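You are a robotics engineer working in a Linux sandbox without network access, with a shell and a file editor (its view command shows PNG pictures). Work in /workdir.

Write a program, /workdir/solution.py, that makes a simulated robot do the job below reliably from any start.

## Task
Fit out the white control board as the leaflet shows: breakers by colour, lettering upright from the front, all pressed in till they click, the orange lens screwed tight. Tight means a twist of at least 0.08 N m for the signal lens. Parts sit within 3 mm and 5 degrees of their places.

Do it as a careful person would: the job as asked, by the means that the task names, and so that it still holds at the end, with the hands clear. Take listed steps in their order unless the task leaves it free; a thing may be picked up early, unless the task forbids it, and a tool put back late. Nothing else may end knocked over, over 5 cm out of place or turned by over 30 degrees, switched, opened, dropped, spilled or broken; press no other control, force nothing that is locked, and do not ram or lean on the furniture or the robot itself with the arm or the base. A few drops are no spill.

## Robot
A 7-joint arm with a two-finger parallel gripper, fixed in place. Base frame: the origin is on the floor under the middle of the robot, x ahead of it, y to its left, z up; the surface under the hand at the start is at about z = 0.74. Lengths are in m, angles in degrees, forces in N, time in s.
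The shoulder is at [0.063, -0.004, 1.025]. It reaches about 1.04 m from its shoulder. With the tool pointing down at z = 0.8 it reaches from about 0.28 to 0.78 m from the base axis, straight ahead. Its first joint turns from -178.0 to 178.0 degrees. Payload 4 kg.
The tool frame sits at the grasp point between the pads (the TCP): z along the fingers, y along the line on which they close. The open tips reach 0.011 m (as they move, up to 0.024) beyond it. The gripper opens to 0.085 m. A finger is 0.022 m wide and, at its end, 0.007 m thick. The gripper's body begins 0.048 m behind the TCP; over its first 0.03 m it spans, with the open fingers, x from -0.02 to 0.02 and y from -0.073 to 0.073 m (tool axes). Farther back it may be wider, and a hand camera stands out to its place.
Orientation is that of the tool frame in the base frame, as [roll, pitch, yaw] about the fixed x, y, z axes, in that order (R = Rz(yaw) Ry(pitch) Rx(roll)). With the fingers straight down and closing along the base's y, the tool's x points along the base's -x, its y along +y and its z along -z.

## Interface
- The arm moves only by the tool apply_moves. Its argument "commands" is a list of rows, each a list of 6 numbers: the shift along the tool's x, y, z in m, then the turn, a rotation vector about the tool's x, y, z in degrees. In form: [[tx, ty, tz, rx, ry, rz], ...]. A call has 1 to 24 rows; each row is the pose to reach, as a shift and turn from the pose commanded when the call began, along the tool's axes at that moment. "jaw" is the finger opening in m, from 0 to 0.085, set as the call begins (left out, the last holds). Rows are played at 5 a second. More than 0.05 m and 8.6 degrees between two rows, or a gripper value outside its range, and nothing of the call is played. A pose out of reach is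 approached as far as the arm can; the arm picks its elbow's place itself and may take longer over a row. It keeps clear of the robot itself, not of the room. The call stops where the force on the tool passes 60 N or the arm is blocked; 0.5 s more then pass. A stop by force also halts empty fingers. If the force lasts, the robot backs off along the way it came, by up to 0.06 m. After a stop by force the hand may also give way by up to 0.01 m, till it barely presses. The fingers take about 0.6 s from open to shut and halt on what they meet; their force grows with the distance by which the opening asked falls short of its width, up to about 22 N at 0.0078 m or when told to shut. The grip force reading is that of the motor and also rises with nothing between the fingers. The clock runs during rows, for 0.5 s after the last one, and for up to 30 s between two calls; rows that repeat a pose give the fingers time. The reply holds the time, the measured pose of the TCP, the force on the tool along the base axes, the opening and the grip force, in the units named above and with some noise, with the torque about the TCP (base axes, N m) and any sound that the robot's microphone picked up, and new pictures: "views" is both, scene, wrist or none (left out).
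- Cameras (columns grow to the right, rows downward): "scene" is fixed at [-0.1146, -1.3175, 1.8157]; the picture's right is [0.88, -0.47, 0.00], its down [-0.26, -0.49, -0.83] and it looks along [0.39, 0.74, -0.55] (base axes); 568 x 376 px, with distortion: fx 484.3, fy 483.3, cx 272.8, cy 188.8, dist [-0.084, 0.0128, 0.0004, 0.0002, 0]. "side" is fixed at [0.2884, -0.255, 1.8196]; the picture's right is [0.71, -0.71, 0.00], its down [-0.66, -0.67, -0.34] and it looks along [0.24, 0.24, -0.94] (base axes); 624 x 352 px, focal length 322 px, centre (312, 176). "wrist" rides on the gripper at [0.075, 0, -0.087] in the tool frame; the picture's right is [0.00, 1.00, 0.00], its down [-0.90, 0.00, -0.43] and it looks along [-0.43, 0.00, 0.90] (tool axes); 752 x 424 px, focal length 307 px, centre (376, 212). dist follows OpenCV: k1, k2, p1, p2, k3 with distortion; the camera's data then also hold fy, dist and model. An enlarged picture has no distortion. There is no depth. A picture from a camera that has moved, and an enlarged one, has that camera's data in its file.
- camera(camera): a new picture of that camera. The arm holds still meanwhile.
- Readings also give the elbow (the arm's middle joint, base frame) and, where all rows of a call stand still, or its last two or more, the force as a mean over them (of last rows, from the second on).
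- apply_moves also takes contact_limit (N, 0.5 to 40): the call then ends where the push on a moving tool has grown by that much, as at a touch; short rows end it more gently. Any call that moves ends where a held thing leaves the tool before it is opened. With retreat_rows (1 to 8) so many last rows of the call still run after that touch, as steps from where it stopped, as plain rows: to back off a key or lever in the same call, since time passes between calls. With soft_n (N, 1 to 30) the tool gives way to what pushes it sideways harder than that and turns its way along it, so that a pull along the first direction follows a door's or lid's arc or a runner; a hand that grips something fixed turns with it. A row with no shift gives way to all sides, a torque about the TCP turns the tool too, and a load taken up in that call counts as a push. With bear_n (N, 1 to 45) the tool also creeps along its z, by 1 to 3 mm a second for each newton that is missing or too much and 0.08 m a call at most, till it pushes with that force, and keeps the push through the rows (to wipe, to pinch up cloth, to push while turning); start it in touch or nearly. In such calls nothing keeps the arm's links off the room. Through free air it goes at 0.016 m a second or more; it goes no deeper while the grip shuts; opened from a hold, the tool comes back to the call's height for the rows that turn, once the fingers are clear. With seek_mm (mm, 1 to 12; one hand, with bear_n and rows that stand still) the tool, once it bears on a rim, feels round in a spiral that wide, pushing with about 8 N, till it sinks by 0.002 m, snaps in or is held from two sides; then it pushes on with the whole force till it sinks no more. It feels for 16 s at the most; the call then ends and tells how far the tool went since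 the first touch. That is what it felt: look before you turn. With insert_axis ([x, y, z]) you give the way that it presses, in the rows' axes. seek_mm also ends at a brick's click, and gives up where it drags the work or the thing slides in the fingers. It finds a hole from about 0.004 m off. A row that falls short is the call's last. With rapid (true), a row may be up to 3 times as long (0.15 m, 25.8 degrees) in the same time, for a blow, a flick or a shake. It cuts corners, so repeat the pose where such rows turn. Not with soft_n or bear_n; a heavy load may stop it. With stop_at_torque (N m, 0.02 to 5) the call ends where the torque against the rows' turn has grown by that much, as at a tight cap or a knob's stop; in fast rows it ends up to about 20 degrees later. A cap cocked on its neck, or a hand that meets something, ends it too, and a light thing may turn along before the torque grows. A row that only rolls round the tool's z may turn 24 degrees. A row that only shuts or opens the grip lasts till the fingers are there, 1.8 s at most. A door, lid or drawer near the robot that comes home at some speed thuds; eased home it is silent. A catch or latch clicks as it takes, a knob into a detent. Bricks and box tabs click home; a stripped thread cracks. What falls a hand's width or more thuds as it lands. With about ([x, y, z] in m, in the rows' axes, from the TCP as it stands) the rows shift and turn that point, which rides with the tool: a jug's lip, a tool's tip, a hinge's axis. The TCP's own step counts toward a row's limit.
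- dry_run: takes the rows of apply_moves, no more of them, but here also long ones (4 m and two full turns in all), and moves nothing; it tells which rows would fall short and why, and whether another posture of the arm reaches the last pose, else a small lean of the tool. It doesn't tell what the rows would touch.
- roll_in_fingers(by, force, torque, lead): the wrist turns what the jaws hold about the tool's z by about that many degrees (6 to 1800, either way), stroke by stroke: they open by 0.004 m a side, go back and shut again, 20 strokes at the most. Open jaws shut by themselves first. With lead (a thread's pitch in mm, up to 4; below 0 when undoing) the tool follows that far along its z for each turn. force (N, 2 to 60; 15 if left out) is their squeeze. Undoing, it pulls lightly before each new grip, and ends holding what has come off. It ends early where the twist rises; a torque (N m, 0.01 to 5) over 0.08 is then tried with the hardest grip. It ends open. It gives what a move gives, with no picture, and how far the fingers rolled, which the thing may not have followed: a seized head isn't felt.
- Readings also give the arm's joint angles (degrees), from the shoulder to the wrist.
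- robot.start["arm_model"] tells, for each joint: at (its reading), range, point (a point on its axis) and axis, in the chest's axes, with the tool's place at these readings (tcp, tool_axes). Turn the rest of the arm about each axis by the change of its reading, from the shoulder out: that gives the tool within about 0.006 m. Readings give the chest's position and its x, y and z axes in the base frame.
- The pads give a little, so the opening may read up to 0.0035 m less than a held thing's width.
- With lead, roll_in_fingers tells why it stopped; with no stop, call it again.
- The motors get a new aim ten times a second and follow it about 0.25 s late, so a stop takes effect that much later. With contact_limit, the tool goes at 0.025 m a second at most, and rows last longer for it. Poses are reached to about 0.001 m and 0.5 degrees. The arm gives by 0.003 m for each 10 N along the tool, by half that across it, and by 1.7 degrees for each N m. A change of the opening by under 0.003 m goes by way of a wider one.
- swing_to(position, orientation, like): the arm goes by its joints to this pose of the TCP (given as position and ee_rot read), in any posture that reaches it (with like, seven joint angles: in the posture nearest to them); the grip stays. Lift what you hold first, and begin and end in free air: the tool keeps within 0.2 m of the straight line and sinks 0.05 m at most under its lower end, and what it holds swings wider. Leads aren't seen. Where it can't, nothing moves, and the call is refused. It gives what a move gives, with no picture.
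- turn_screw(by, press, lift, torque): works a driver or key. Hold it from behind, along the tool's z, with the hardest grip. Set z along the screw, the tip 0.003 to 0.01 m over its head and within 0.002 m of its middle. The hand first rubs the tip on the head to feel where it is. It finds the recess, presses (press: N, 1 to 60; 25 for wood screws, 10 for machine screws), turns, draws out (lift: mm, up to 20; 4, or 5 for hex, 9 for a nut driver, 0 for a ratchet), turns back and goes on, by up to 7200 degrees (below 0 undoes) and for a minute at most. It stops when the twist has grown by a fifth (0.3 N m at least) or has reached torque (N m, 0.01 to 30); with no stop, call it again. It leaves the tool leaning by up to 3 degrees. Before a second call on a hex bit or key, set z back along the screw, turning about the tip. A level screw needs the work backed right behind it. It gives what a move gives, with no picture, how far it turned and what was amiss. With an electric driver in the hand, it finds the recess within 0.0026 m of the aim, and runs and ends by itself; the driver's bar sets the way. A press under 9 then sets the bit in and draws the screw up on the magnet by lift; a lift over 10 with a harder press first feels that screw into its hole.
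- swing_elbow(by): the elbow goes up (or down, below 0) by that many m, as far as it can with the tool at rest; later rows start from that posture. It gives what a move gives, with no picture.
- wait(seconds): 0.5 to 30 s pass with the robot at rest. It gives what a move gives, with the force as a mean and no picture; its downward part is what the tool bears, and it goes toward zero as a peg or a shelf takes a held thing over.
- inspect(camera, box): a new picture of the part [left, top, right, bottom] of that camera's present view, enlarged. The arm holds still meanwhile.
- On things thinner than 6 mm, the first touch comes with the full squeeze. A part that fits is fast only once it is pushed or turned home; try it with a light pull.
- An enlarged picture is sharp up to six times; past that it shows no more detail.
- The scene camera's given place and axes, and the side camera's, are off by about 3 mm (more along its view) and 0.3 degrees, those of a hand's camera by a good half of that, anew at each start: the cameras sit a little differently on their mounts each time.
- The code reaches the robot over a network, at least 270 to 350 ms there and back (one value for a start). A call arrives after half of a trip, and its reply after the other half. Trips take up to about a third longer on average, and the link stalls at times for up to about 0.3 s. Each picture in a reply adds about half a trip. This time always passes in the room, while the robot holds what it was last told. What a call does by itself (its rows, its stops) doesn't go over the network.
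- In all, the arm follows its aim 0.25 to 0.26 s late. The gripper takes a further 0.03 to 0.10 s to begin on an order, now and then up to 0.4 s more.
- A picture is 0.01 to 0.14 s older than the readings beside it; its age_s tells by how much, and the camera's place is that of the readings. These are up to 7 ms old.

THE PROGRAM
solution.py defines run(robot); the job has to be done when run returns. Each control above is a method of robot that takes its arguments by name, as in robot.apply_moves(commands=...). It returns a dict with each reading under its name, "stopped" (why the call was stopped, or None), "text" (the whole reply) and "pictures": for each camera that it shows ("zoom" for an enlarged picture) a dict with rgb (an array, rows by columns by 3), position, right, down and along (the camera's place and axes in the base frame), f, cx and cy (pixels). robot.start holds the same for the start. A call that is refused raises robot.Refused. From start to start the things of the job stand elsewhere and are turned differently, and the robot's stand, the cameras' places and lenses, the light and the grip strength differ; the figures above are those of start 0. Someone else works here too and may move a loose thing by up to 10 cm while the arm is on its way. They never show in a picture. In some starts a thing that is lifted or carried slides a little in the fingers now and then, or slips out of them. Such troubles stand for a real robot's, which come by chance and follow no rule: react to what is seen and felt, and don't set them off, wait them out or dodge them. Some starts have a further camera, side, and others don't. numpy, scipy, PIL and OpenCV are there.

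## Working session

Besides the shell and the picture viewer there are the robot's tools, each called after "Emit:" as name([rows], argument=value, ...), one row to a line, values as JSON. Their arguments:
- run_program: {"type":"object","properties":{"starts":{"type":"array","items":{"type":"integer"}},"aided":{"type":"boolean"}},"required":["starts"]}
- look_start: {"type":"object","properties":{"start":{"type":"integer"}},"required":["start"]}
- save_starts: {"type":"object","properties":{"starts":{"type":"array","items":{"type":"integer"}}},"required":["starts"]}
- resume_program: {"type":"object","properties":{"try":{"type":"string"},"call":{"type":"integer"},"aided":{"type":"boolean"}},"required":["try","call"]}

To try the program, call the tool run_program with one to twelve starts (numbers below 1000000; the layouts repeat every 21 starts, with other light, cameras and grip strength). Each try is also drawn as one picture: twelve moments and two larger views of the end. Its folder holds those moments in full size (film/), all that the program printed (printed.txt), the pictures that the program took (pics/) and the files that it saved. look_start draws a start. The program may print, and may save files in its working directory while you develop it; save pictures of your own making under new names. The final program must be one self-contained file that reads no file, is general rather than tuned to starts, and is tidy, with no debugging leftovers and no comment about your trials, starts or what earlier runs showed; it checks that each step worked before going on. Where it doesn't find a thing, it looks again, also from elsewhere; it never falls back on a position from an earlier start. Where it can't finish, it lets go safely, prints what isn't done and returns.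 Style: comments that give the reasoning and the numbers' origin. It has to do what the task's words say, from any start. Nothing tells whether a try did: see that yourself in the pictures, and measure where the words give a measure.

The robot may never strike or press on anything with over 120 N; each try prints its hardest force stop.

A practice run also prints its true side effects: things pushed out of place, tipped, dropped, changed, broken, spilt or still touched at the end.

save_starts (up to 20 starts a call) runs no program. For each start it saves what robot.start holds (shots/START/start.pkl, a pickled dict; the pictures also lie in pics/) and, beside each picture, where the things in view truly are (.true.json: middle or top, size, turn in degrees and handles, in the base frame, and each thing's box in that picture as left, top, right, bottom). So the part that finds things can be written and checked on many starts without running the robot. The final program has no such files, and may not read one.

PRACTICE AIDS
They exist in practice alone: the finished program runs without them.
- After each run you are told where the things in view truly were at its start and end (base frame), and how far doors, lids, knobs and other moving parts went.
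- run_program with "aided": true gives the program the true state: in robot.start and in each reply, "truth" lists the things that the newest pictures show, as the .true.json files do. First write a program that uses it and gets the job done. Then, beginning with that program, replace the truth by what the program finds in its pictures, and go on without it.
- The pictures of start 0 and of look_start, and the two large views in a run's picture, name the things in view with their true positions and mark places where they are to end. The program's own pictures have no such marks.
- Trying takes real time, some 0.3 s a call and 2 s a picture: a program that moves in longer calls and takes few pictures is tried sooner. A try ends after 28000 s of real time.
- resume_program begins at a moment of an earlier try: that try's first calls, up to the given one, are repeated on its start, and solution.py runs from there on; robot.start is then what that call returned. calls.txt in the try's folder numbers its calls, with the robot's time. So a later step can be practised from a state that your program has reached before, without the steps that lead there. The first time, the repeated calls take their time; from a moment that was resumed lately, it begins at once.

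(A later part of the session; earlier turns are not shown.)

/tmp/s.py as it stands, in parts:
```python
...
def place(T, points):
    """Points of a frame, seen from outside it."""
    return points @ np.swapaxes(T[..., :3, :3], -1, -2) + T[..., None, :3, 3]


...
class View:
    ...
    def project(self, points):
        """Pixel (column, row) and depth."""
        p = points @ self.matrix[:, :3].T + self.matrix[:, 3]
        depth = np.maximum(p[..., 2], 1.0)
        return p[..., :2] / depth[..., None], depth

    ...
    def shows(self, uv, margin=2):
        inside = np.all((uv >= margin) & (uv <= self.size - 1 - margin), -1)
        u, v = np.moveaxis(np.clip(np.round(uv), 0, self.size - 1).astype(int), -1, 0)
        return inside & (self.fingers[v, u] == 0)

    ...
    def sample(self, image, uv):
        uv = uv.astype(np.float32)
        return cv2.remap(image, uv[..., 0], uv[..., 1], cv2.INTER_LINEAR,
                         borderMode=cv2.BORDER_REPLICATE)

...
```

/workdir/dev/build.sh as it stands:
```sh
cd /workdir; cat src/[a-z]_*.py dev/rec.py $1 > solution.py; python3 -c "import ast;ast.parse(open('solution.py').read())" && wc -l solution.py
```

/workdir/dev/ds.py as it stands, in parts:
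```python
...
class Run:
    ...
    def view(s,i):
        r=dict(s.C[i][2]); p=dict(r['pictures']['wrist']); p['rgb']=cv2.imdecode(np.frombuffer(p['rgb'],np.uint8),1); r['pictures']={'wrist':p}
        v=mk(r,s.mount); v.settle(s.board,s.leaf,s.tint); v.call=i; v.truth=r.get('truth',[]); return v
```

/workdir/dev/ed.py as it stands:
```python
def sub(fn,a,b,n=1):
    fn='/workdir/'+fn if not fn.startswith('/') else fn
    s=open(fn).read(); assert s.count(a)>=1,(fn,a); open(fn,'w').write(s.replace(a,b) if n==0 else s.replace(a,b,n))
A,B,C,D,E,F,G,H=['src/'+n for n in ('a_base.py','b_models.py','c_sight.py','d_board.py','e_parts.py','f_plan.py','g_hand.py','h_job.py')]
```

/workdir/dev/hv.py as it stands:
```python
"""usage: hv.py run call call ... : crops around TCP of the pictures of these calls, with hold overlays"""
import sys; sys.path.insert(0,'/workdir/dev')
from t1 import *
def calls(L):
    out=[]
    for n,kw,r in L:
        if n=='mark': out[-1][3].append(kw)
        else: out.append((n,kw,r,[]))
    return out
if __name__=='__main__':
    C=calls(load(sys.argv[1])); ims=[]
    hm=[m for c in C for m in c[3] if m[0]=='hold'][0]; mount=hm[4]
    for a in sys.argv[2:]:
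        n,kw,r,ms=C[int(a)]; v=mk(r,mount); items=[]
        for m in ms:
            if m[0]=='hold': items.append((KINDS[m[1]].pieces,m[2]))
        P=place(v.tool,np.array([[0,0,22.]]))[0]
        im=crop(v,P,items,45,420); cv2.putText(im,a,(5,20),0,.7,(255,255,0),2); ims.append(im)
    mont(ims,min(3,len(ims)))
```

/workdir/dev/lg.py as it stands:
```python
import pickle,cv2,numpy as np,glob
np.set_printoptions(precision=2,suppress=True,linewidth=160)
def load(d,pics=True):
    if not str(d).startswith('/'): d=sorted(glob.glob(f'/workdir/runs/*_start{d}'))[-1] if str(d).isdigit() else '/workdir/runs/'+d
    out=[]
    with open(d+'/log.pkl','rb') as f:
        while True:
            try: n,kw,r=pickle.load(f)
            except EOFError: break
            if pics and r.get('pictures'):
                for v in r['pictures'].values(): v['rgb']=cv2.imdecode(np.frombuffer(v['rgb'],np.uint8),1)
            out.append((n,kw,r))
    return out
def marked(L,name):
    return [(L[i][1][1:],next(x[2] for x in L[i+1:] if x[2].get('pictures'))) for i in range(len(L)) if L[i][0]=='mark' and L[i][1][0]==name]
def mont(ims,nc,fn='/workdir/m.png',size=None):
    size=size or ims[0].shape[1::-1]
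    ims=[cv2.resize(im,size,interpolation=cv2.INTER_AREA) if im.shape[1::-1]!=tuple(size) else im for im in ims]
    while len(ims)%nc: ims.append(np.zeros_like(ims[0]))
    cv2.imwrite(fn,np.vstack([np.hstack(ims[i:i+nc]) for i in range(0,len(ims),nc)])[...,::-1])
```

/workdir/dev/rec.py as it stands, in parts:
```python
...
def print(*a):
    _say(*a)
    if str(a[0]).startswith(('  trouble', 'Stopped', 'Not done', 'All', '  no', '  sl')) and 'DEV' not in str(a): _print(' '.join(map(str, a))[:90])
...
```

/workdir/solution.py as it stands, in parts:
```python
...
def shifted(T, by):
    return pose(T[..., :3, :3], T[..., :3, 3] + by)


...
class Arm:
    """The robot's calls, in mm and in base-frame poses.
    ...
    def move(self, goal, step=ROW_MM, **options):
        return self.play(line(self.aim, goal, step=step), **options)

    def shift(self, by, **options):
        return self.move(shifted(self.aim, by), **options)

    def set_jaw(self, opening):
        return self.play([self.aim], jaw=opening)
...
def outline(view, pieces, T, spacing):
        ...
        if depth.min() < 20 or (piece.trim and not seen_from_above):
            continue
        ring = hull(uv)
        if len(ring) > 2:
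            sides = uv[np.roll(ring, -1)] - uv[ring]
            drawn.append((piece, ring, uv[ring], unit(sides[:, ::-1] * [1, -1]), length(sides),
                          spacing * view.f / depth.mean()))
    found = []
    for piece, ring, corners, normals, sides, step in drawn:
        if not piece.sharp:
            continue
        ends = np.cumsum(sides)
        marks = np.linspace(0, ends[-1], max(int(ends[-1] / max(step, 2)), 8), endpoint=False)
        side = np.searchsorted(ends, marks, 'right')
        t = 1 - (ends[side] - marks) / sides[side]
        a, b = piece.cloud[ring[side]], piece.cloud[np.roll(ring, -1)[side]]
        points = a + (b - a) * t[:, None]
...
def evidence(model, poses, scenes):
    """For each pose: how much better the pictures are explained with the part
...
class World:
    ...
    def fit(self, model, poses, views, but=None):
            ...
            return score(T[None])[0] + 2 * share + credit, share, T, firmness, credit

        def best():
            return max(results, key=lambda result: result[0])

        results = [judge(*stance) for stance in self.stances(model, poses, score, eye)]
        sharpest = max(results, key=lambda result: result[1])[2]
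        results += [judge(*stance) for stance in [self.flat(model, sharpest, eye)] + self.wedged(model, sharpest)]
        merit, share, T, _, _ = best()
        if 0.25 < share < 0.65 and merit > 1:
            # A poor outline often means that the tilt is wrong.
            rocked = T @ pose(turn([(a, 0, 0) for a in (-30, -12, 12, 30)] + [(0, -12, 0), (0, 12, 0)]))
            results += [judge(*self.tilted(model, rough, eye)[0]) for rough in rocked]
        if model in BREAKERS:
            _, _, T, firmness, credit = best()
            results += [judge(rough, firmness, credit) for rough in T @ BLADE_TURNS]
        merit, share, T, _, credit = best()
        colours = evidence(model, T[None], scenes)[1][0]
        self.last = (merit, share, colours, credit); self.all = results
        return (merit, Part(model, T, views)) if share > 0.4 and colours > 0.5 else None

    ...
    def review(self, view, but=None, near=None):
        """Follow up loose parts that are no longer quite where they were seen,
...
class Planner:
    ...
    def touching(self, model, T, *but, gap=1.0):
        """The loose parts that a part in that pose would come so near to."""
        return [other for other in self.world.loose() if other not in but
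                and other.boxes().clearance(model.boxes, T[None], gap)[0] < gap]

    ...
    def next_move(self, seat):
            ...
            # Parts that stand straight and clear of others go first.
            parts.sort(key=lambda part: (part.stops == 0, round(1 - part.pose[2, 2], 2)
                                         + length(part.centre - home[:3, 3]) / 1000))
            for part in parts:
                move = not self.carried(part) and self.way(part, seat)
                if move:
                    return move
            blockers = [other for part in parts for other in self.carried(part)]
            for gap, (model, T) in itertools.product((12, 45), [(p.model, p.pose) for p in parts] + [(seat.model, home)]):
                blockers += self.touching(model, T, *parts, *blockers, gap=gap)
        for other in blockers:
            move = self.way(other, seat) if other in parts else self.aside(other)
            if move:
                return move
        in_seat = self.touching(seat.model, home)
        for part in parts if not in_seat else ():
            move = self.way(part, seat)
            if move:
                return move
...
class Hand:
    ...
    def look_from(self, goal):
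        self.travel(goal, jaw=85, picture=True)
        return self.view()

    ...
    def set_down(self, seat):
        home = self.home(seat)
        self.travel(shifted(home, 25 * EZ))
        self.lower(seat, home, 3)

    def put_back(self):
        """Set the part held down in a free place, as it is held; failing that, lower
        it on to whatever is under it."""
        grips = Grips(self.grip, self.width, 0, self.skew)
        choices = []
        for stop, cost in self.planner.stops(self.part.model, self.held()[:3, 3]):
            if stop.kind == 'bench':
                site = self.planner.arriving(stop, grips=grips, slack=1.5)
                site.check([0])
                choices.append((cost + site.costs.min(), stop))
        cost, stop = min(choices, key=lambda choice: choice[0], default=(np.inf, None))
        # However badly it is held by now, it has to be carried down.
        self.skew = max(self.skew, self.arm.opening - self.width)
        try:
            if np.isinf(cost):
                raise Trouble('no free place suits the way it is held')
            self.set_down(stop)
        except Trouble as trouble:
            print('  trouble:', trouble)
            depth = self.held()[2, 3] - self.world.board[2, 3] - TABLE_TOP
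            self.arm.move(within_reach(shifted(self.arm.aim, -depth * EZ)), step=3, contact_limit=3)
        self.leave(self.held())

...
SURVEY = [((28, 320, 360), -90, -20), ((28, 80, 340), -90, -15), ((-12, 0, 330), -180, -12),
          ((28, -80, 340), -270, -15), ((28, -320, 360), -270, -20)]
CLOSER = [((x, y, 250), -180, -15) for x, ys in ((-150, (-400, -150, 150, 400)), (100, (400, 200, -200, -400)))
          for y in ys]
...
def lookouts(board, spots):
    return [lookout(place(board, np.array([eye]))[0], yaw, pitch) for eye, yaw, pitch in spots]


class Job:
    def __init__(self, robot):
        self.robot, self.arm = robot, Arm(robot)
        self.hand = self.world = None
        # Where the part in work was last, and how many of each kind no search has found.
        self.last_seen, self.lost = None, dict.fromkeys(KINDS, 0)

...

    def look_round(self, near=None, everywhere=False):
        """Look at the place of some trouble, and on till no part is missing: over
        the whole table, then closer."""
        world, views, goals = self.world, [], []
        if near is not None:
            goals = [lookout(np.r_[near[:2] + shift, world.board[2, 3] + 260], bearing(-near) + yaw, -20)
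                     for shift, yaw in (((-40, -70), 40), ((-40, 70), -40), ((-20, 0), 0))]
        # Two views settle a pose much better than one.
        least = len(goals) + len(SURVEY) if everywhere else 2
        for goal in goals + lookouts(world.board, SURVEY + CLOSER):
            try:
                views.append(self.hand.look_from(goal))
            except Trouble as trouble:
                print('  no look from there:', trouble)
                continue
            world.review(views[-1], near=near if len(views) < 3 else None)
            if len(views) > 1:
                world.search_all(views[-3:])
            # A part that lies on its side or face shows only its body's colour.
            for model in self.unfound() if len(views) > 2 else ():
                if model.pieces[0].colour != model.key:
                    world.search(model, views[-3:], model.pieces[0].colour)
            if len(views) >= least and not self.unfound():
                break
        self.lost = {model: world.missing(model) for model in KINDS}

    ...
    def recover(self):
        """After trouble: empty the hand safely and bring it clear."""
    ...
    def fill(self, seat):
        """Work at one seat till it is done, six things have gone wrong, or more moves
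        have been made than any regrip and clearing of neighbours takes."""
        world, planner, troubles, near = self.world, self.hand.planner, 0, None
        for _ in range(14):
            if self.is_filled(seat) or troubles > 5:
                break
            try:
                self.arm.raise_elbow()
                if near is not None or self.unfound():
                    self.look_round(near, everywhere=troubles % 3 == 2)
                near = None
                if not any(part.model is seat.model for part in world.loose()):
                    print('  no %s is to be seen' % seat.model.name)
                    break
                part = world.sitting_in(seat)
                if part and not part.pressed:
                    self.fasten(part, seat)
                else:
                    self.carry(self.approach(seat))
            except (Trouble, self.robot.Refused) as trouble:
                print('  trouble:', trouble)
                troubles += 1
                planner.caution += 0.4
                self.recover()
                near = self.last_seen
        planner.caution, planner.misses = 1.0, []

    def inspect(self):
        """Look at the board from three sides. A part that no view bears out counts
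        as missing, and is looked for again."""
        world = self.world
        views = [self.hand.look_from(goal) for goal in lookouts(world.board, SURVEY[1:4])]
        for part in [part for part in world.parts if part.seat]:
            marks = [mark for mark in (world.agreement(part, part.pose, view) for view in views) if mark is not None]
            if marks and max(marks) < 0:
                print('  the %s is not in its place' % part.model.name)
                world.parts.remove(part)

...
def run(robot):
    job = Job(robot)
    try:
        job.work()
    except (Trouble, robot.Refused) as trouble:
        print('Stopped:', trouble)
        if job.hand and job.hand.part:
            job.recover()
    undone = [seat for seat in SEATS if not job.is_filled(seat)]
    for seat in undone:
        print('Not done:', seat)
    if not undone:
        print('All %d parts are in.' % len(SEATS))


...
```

```bash
cd /workdir/dev; python3 - <<'EOF'
from ed import *
sub(A,'''    def shift(self, by, **options):
        return self.move(shifted(self.aim, by), **options)

''','')
sub(E,'''        merit, share, T, _, credit = best()
        colours = evidence(model, T[None], scenes)[1][0]
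        self.last = (merit, share, colours, credit); self.all = results
''','''        merit, share, T, _, _ = best()
        colours = evidence(model, T[None], scenes)[1][0]
''')
sub(C,"for piece, ring, corners, normals, sides, step in drawn:","for piece, ring, _, normals, sides, step in drawn:")
sub(F,'''            for gap, (model, T) in itertools.product((12, 45), [(p.model, p.pose) for p in parts] + [(seat.model, home)]):
                blockers += self.touching(model, T, *parts, *blockers, gap=gap)
''','''            for gap, T in itertools.product((12, 45), [part.pose for part in parts] + [home]):
                blockers += self.touching(seat.model, T, *parts, *blockers, gap=gap)
''')
sub(H,'''        self.robot, self.arm = robot, Arm(robot)
        self.hand = self.world = None
''','''        self.arm, self.hand, self.world = Arm(robot), None, None
        # A refused call, or a picture that defeats the arithmetic, is trouble like any other.
        self.troubles = (Trouble, robot.Refused, ArithmeticError, LookupError, ValueError, cv2.error)
''')
sub(H,'''    def look_round(self, near=None, everywhere=False):''','''    def looks(self, goals):
        """The view from each of these tool poses that the hand gets to."""
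        for goal in goals:
            try:
                yield self.hand.look_from(goal)
            except Trouble as trouble:
                print('  no look from there:', trouble)

    def look_round(self, near=None, everywhere=False):''')
sub(H,'''        for goal in goals + lookouts(world.board, SURVEY + CLOSER):
            try:
                views.append(self.hand.look_from(goal))
            except Trouble as trouble:
                print('  no look from there:', trouble)
                continue
            world.review(views[-1], near=near if len(views) < 3 else None)
''','''        for view in self.looks(goals + lookouts(world.board, SURVEY + CLOSER)):
            views.append(view)
            world.review(view, near=near if len(views) < 3 else None)
''')
sub(H,"views = [self.hand.look_from(goal) for goal in lookouts(world.board, SURVEY[1:4])]","views = list(self.looks(lookouts(world.board, SURVEY[1:4])))")
sub(H,"except (Trouble, self.robot.Refused) as trouble:","except self.troubles as trouble:")
sub(H,'''    except (Trouble, robot.Refused) as trouble:
        print('Stopped:', trouble)
        if job.hand and job.hand.part:
            job.recover()
''','''    except job.troubles as trouble:
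        print('Stopped:', trouble)
        if job.hand:
            job.recover()
''')
sub(G,'''            self.set_down(stop)
        except Trouble as trouble:''','''            self.set_down(stop)
        except (Trouble, self.arm.robot.Refused) as trouble:''')
s=open('build.sh').read()
open('build.sh','w').write('''cd /workdir; cat src/[a-z]_*.py | sed 's/^        colours = evidence(model, T\\[None\\], scenes)\\[1\\]\\[0\\]$/&; self.last = (merit, share, colours, best()[4]); self.all = results/' | cat - dev/rec.py $1 > solution.py; python3 -c "import ast;ast.parse(open('solution.py').read())" && wc -l solution.py\n''')
EOF
bash build.sh; grep -n "self.last = " ../solution.py | cut -c1-150; head -20 ds.py; python3 - <<'EOF'
import ast,glob
s=''.join(open(f).read() for f in sorted(glob.glob('/workdir/src/[a-z]_*.py'))); t=ast.parse(s)
attrs={m.attr for m in ast.walk(t) if isinstance(m,ast.Attribute) and isinstance(m.ctx,ast.Load)}
for c in t.body:
    if isinstance(c,ast.ClassDef):
        for f in c.body:
            if isinstance(f,ast.FunctionDef) and f.name not in attrs and not f.name.startswith('__'): print(c.name,f.name)
EOF
```

```text
2431 solution.py
1192:        colours = evidence(model, T[None], scenes)[1][0]; self.last = (merit, share, colours, best()[4]); self.all = results
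"""data set access for full aided runs"""
import sys; sys.path.insert(0,'/workdir/dev')
from hv import *
class Run:
    def __init__(s,name):
        s.C=calls(load(name,False))
        m=[m for c in s.C for m in c[3] if m[0] in('hold','pick')][0]
        s.mount,s.board,s.tint=m[4:7]
        s.pics=[i for i,c in enumerate(s.C) if i and c[2].get('pictures')]
        s.leaf=Boxes()
        V=[s.view(i) for i in s.pics[:6]]
        s.tint=V[0].settle(s.board,Boxes(),None)
        s.leaf=find_leaflet(V,s.board)
    def view(s,i):
        r=dict(s.C[i][2]); p=dict(r['pictures']['wrist']); p['rgb']=cv2.imdecode(np.frombuffer(p['rgb'],np.uint8),1); r['pictures']={'wrist':p}
        v=mk(r,s.mount); v.settle(s.board,s.leaf,s.tint); v.call=i; v.truth=r.get('truth',[]); return v
```

```bash
cd /workdir; ls runs | grep -c start; ls runs | sed 's/.*start//' | sort -n | uniq | awk '{printf "%d:%d ", $1, $1%21}'; echo; ls runs/016_start*/ | head -20; ls runs/016_start*/pics | head -8
```

```text
78
0:0 1:1 3:3 7:7 12:12 19:19 21:0 22:1 23:2 24:3 25:4 26:5 27:6 28:7 29:8 30:9 31:10 32:11 33:12 34:13 35:14 36:15 37:16 38:17 39:18 42:0 43:1 44:2 45:3 46:4 47:5 48:6 49:7 50:8 51:9 52:10 53:11 54:12 55:13 56:14 57:15 58:16 59:17 60:18 61:19 62:20 63:0 64:1 65:2 66:3 67:4 68:5 69:6 70:7 71:8 72:9 73:10 74:11 75:12 76:13 77:14 78:15 79:16 80:17 81:18 82:19 83:20 84:0 
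runs/016_start57/:
calls.txt
dev.txt
film
film.png
log.pkl
pics
printed.txt
solution.py

runs/016_start58/:
calls.txt
dev.txt
film
film.png
log.pkl
pics
printed.txt
solution.py

runs/016_start57/pics:
000_scene.json
000_scene.png
000_side.json
000_side.png
000_wrist.json
000_wrist.png
004_wrist.json
```

```bash
cd /workdir/dev; grep -n "src/\|exec(" hv.py t1.py lg.py 2>/dev/null | head; cat > lf.py <<'EOF'
from ds import *
tiles=[]
for s in range(42,63):
    R=Run(str(s)); card=R.leaf.poses[0]
    best=None
    ys,zs=np.arange(215,-215,-1.4),np.arange(165,-165,-1.4)
    P=place(card,np.stack(np.broadcast_arrays(-2.0,ys[None],zs[:,None]),-1))
    acc=np.zeros(P.shape[:2]+(3,),np.uint8); q=np.zeros(P.shape[:2])
    for i in R.pics[:6]:
        v=R.view(i); uv,d=v.project(P); ok=v.shows(uv)
        w=ok*1/d
        im=v.sample(v.rgb,uv); acc[w>q]=im[w>q]; q=np.maximum(q,w)
    tiles.append(acc); del R
tiles+= [np.zeros_like(tiles[0])]*3
M=np.vstack([np.hstack(tiles[i*6:i*6+6]) for i in range(4)])
cv2.imwrite('/workdir/m.png',M[...,::-1]); print(M.shape)
EOF
python3 lf.py
```

```text
t1.py:3:for f in sorted(glob.glob(os.environ.get('SRC','/workdir/src')+'/[a-h]_*.py')): exec(open(f).read())Traceback (most recent call last):
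  File "/workdir/dev/lf.py", line 4, in <module>
    R=Run(str(s)); card=R.leaf.poses[0]
  File "/workdir/dev/ds.py", line 6, in __init__
    s.C=calls(load(name,False))
              ~~~~^^^^^^^^^^^^
  File "/workdir/dev/lg.py", line 6, in load
    with open(d+'/log.pkl','rb') as f:
         ~~~~^^^^^^^^^^^^^^^^^^^
FileNotFoundError: [Errno 2] No such file or directory: '/workdir/runs/014_start45/log.pkl'
```

```bash
cd /workdir/dev; sed -i "s|exec(open(f).read())|exec(open(f).read().replace('T[None], scenes)[1][0]\\\\n','T[None], scenes)[1][0]; self.last = (merit, share, colours, best()[4]); self.all = results\\\\n'))|" t1.py; sed -n 3p t1.py | cut -c1-260; ls -d ../runs/*/log.pkl | sed 's/.*runs.//; s/.log.pkl//' | tr '\n' ' '; cat lg.py | head -12
```

```text
for f in sorted(glob.glob(os.environ.get('SRC','/workdir/src')+'/[a-h]_*.py')): exec(open(f).read().replace('T[None], scenes)[1][0]\n','T[None], scenes)[1][0]; self.last = (merit, share, colours, best()[4]); self.all = results\n'))
011_start21 011_start22 011_start23 011_start24 011_start25 011_start26 011_start27 012_start28 012_start29 012_start30 012_start31 012_start32 012_start33 012_start34 012_start35 012_start36 012_start37 012_start38 012_start39 013_start42 014_start43 014_start44 014_start46 014_start47 014_start48 014_start50 015_start51 015_start52 015_start53 015_start54 015_start56 015_start66 015_start67 016_start57 016_start58 016_start59 016_start60 016_start61 016_start62 016_start75 016_start76 017_start55 018_start55 019_start63 019_start64 019_start68 019_start69 019_start70 019_start71 020_start65 020_start72 020_start73 020_start74 020_start77 020_start78 021_start79 021_start80 021_start81 021_start82 021_start83 021_start84 022_start84 023_start82 import pickle,cv2,numpy as np,glob
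np.set_printoptions(precision=2,suppress=True,linewidth=160)
def load(d,pics=True):
    if not str(d).startswith('/'): d=sorted(glob.glob(f'/workdir/runs/*_start{d}'))[-1] if str(d).isdigit() else '/workdir/runs/'+d
    out=[]
    with open(d+'/log.pkl','rb') as f:
        while True:
            try: n,kw,r=pickle.load(f)
            except EOFError: break
            if pics and r.get('pictures'):
                for v in r['pictures'].values(): v['rgb']=cv2.imdecode(np.frombuffer(v['rgb'],np.uint8),1)
            out.append((n,kw,r))
```

```bash
cd /workdir/dev; sed -i 's/for s in range(42,63):/for s in list(range(21,40))+[61,62]:/' lf.py; python3 lf.py
```

```text
Traceback (most recent call last):
  File "/workdir/dev/lf.py", line 4, in <module>
    R=Run(str(s)); card=R.leaf.poses[0]
  File "/workdir/dev/ds.py", line 7, in __init__
    m=[m for c in s.C for m in c[3] if m[0] in('hold','pick')][0]
      ~~~~~~~~~~~~~~~~~~~~~~~~~~~~~~~~~~~~~~~~~~~~~~~~~~~~~~~~^^^
IndexError: list index out of range
```

```bash
cd /workdir/dev; sed -i 's/for s in list(range(21,40))+\[61,62\]:/for s in list(range(21,35))+[56]+list(range(36,40))+[61,62]:/' lf.py; python3 lf.py
```

```text
Traceback (most recent call last):
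  File "/workdir/dev/lf.py", line 4, in <module>
    R=Run(str(s)); card=R.leaf.poses[0]
  File "/workdir/dev/ds.py", line 7, in __init__
    m=[m for c in s.C for m in c[3] if m[0] in('hold','pick')][0]
      ~~~~~~~~~~~~~~~~~~~~~~~~~~~~~~~~~~~~~~~~~~~~~~~~~~~~~~~~^^^
IndexError: list index out of range
```

```bash
cd /workdir/dev; python3 - <<'EOF'
s=open('lf.py').read()
s=s.replace("for s in list(range(21,35))+[56]+list(range(36,40))+[61,62]:\n    R=Run(str(s));","for lay in range(21):\n    for s in (lay+63,lay+42,lay+21):\n        try: R=Run(str(s)); break\n        except Exception: R=None\n    if R is None: print('none',lay); tiles.append(np.zeros_like(tiles[0])); continue\n   ")
open('lf.py','w').write(s)
EOF
python3 lf.py
```

```text
(944, 1848, 3)
```

View /workdir/m.png

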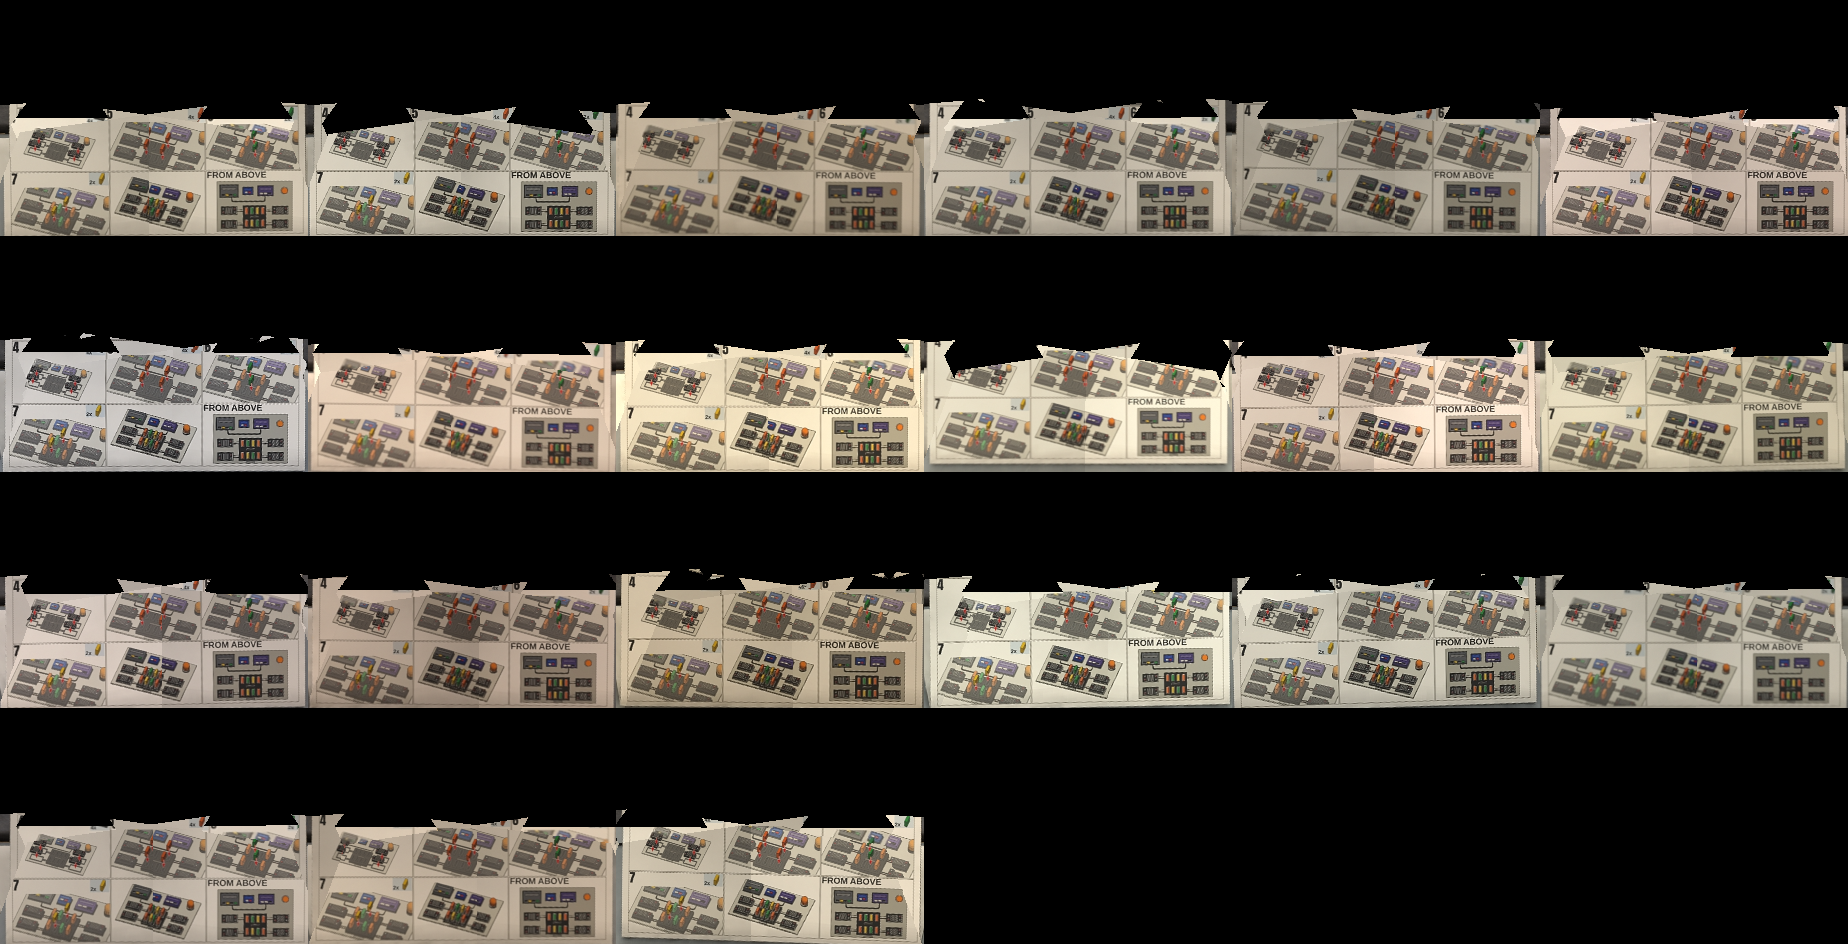

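```bash
cd /workdir/dev; python3 - <<'EOF'
s=open('lf.py').read()
s=s.replace("ys,zs=np.arange(215,-215,-1.4),np.arange(165,-165,-1.4)","ys,zs=np.arange(-100,-170,-0.45),np.arange(-110,-170,-0.45)").replace("tiles+= [np.zeros_like(tiles[0])]*3\n","").replace("tiles[i*6:i*6+6]) for i in range(4)","tiles[i*7:i*7+7]) for i in range(3)")
s=s.replace("tiles.append(acc)","tiles.append(np.clip(acc*(235/np.percentile(acc.reshape(-1,3),97,axis=0)),0,255).astype(np.uint8))")
open('lf.py','w').write(s)
EOF
python3 lf.py
```

```text
(402, 1092, 3)
```

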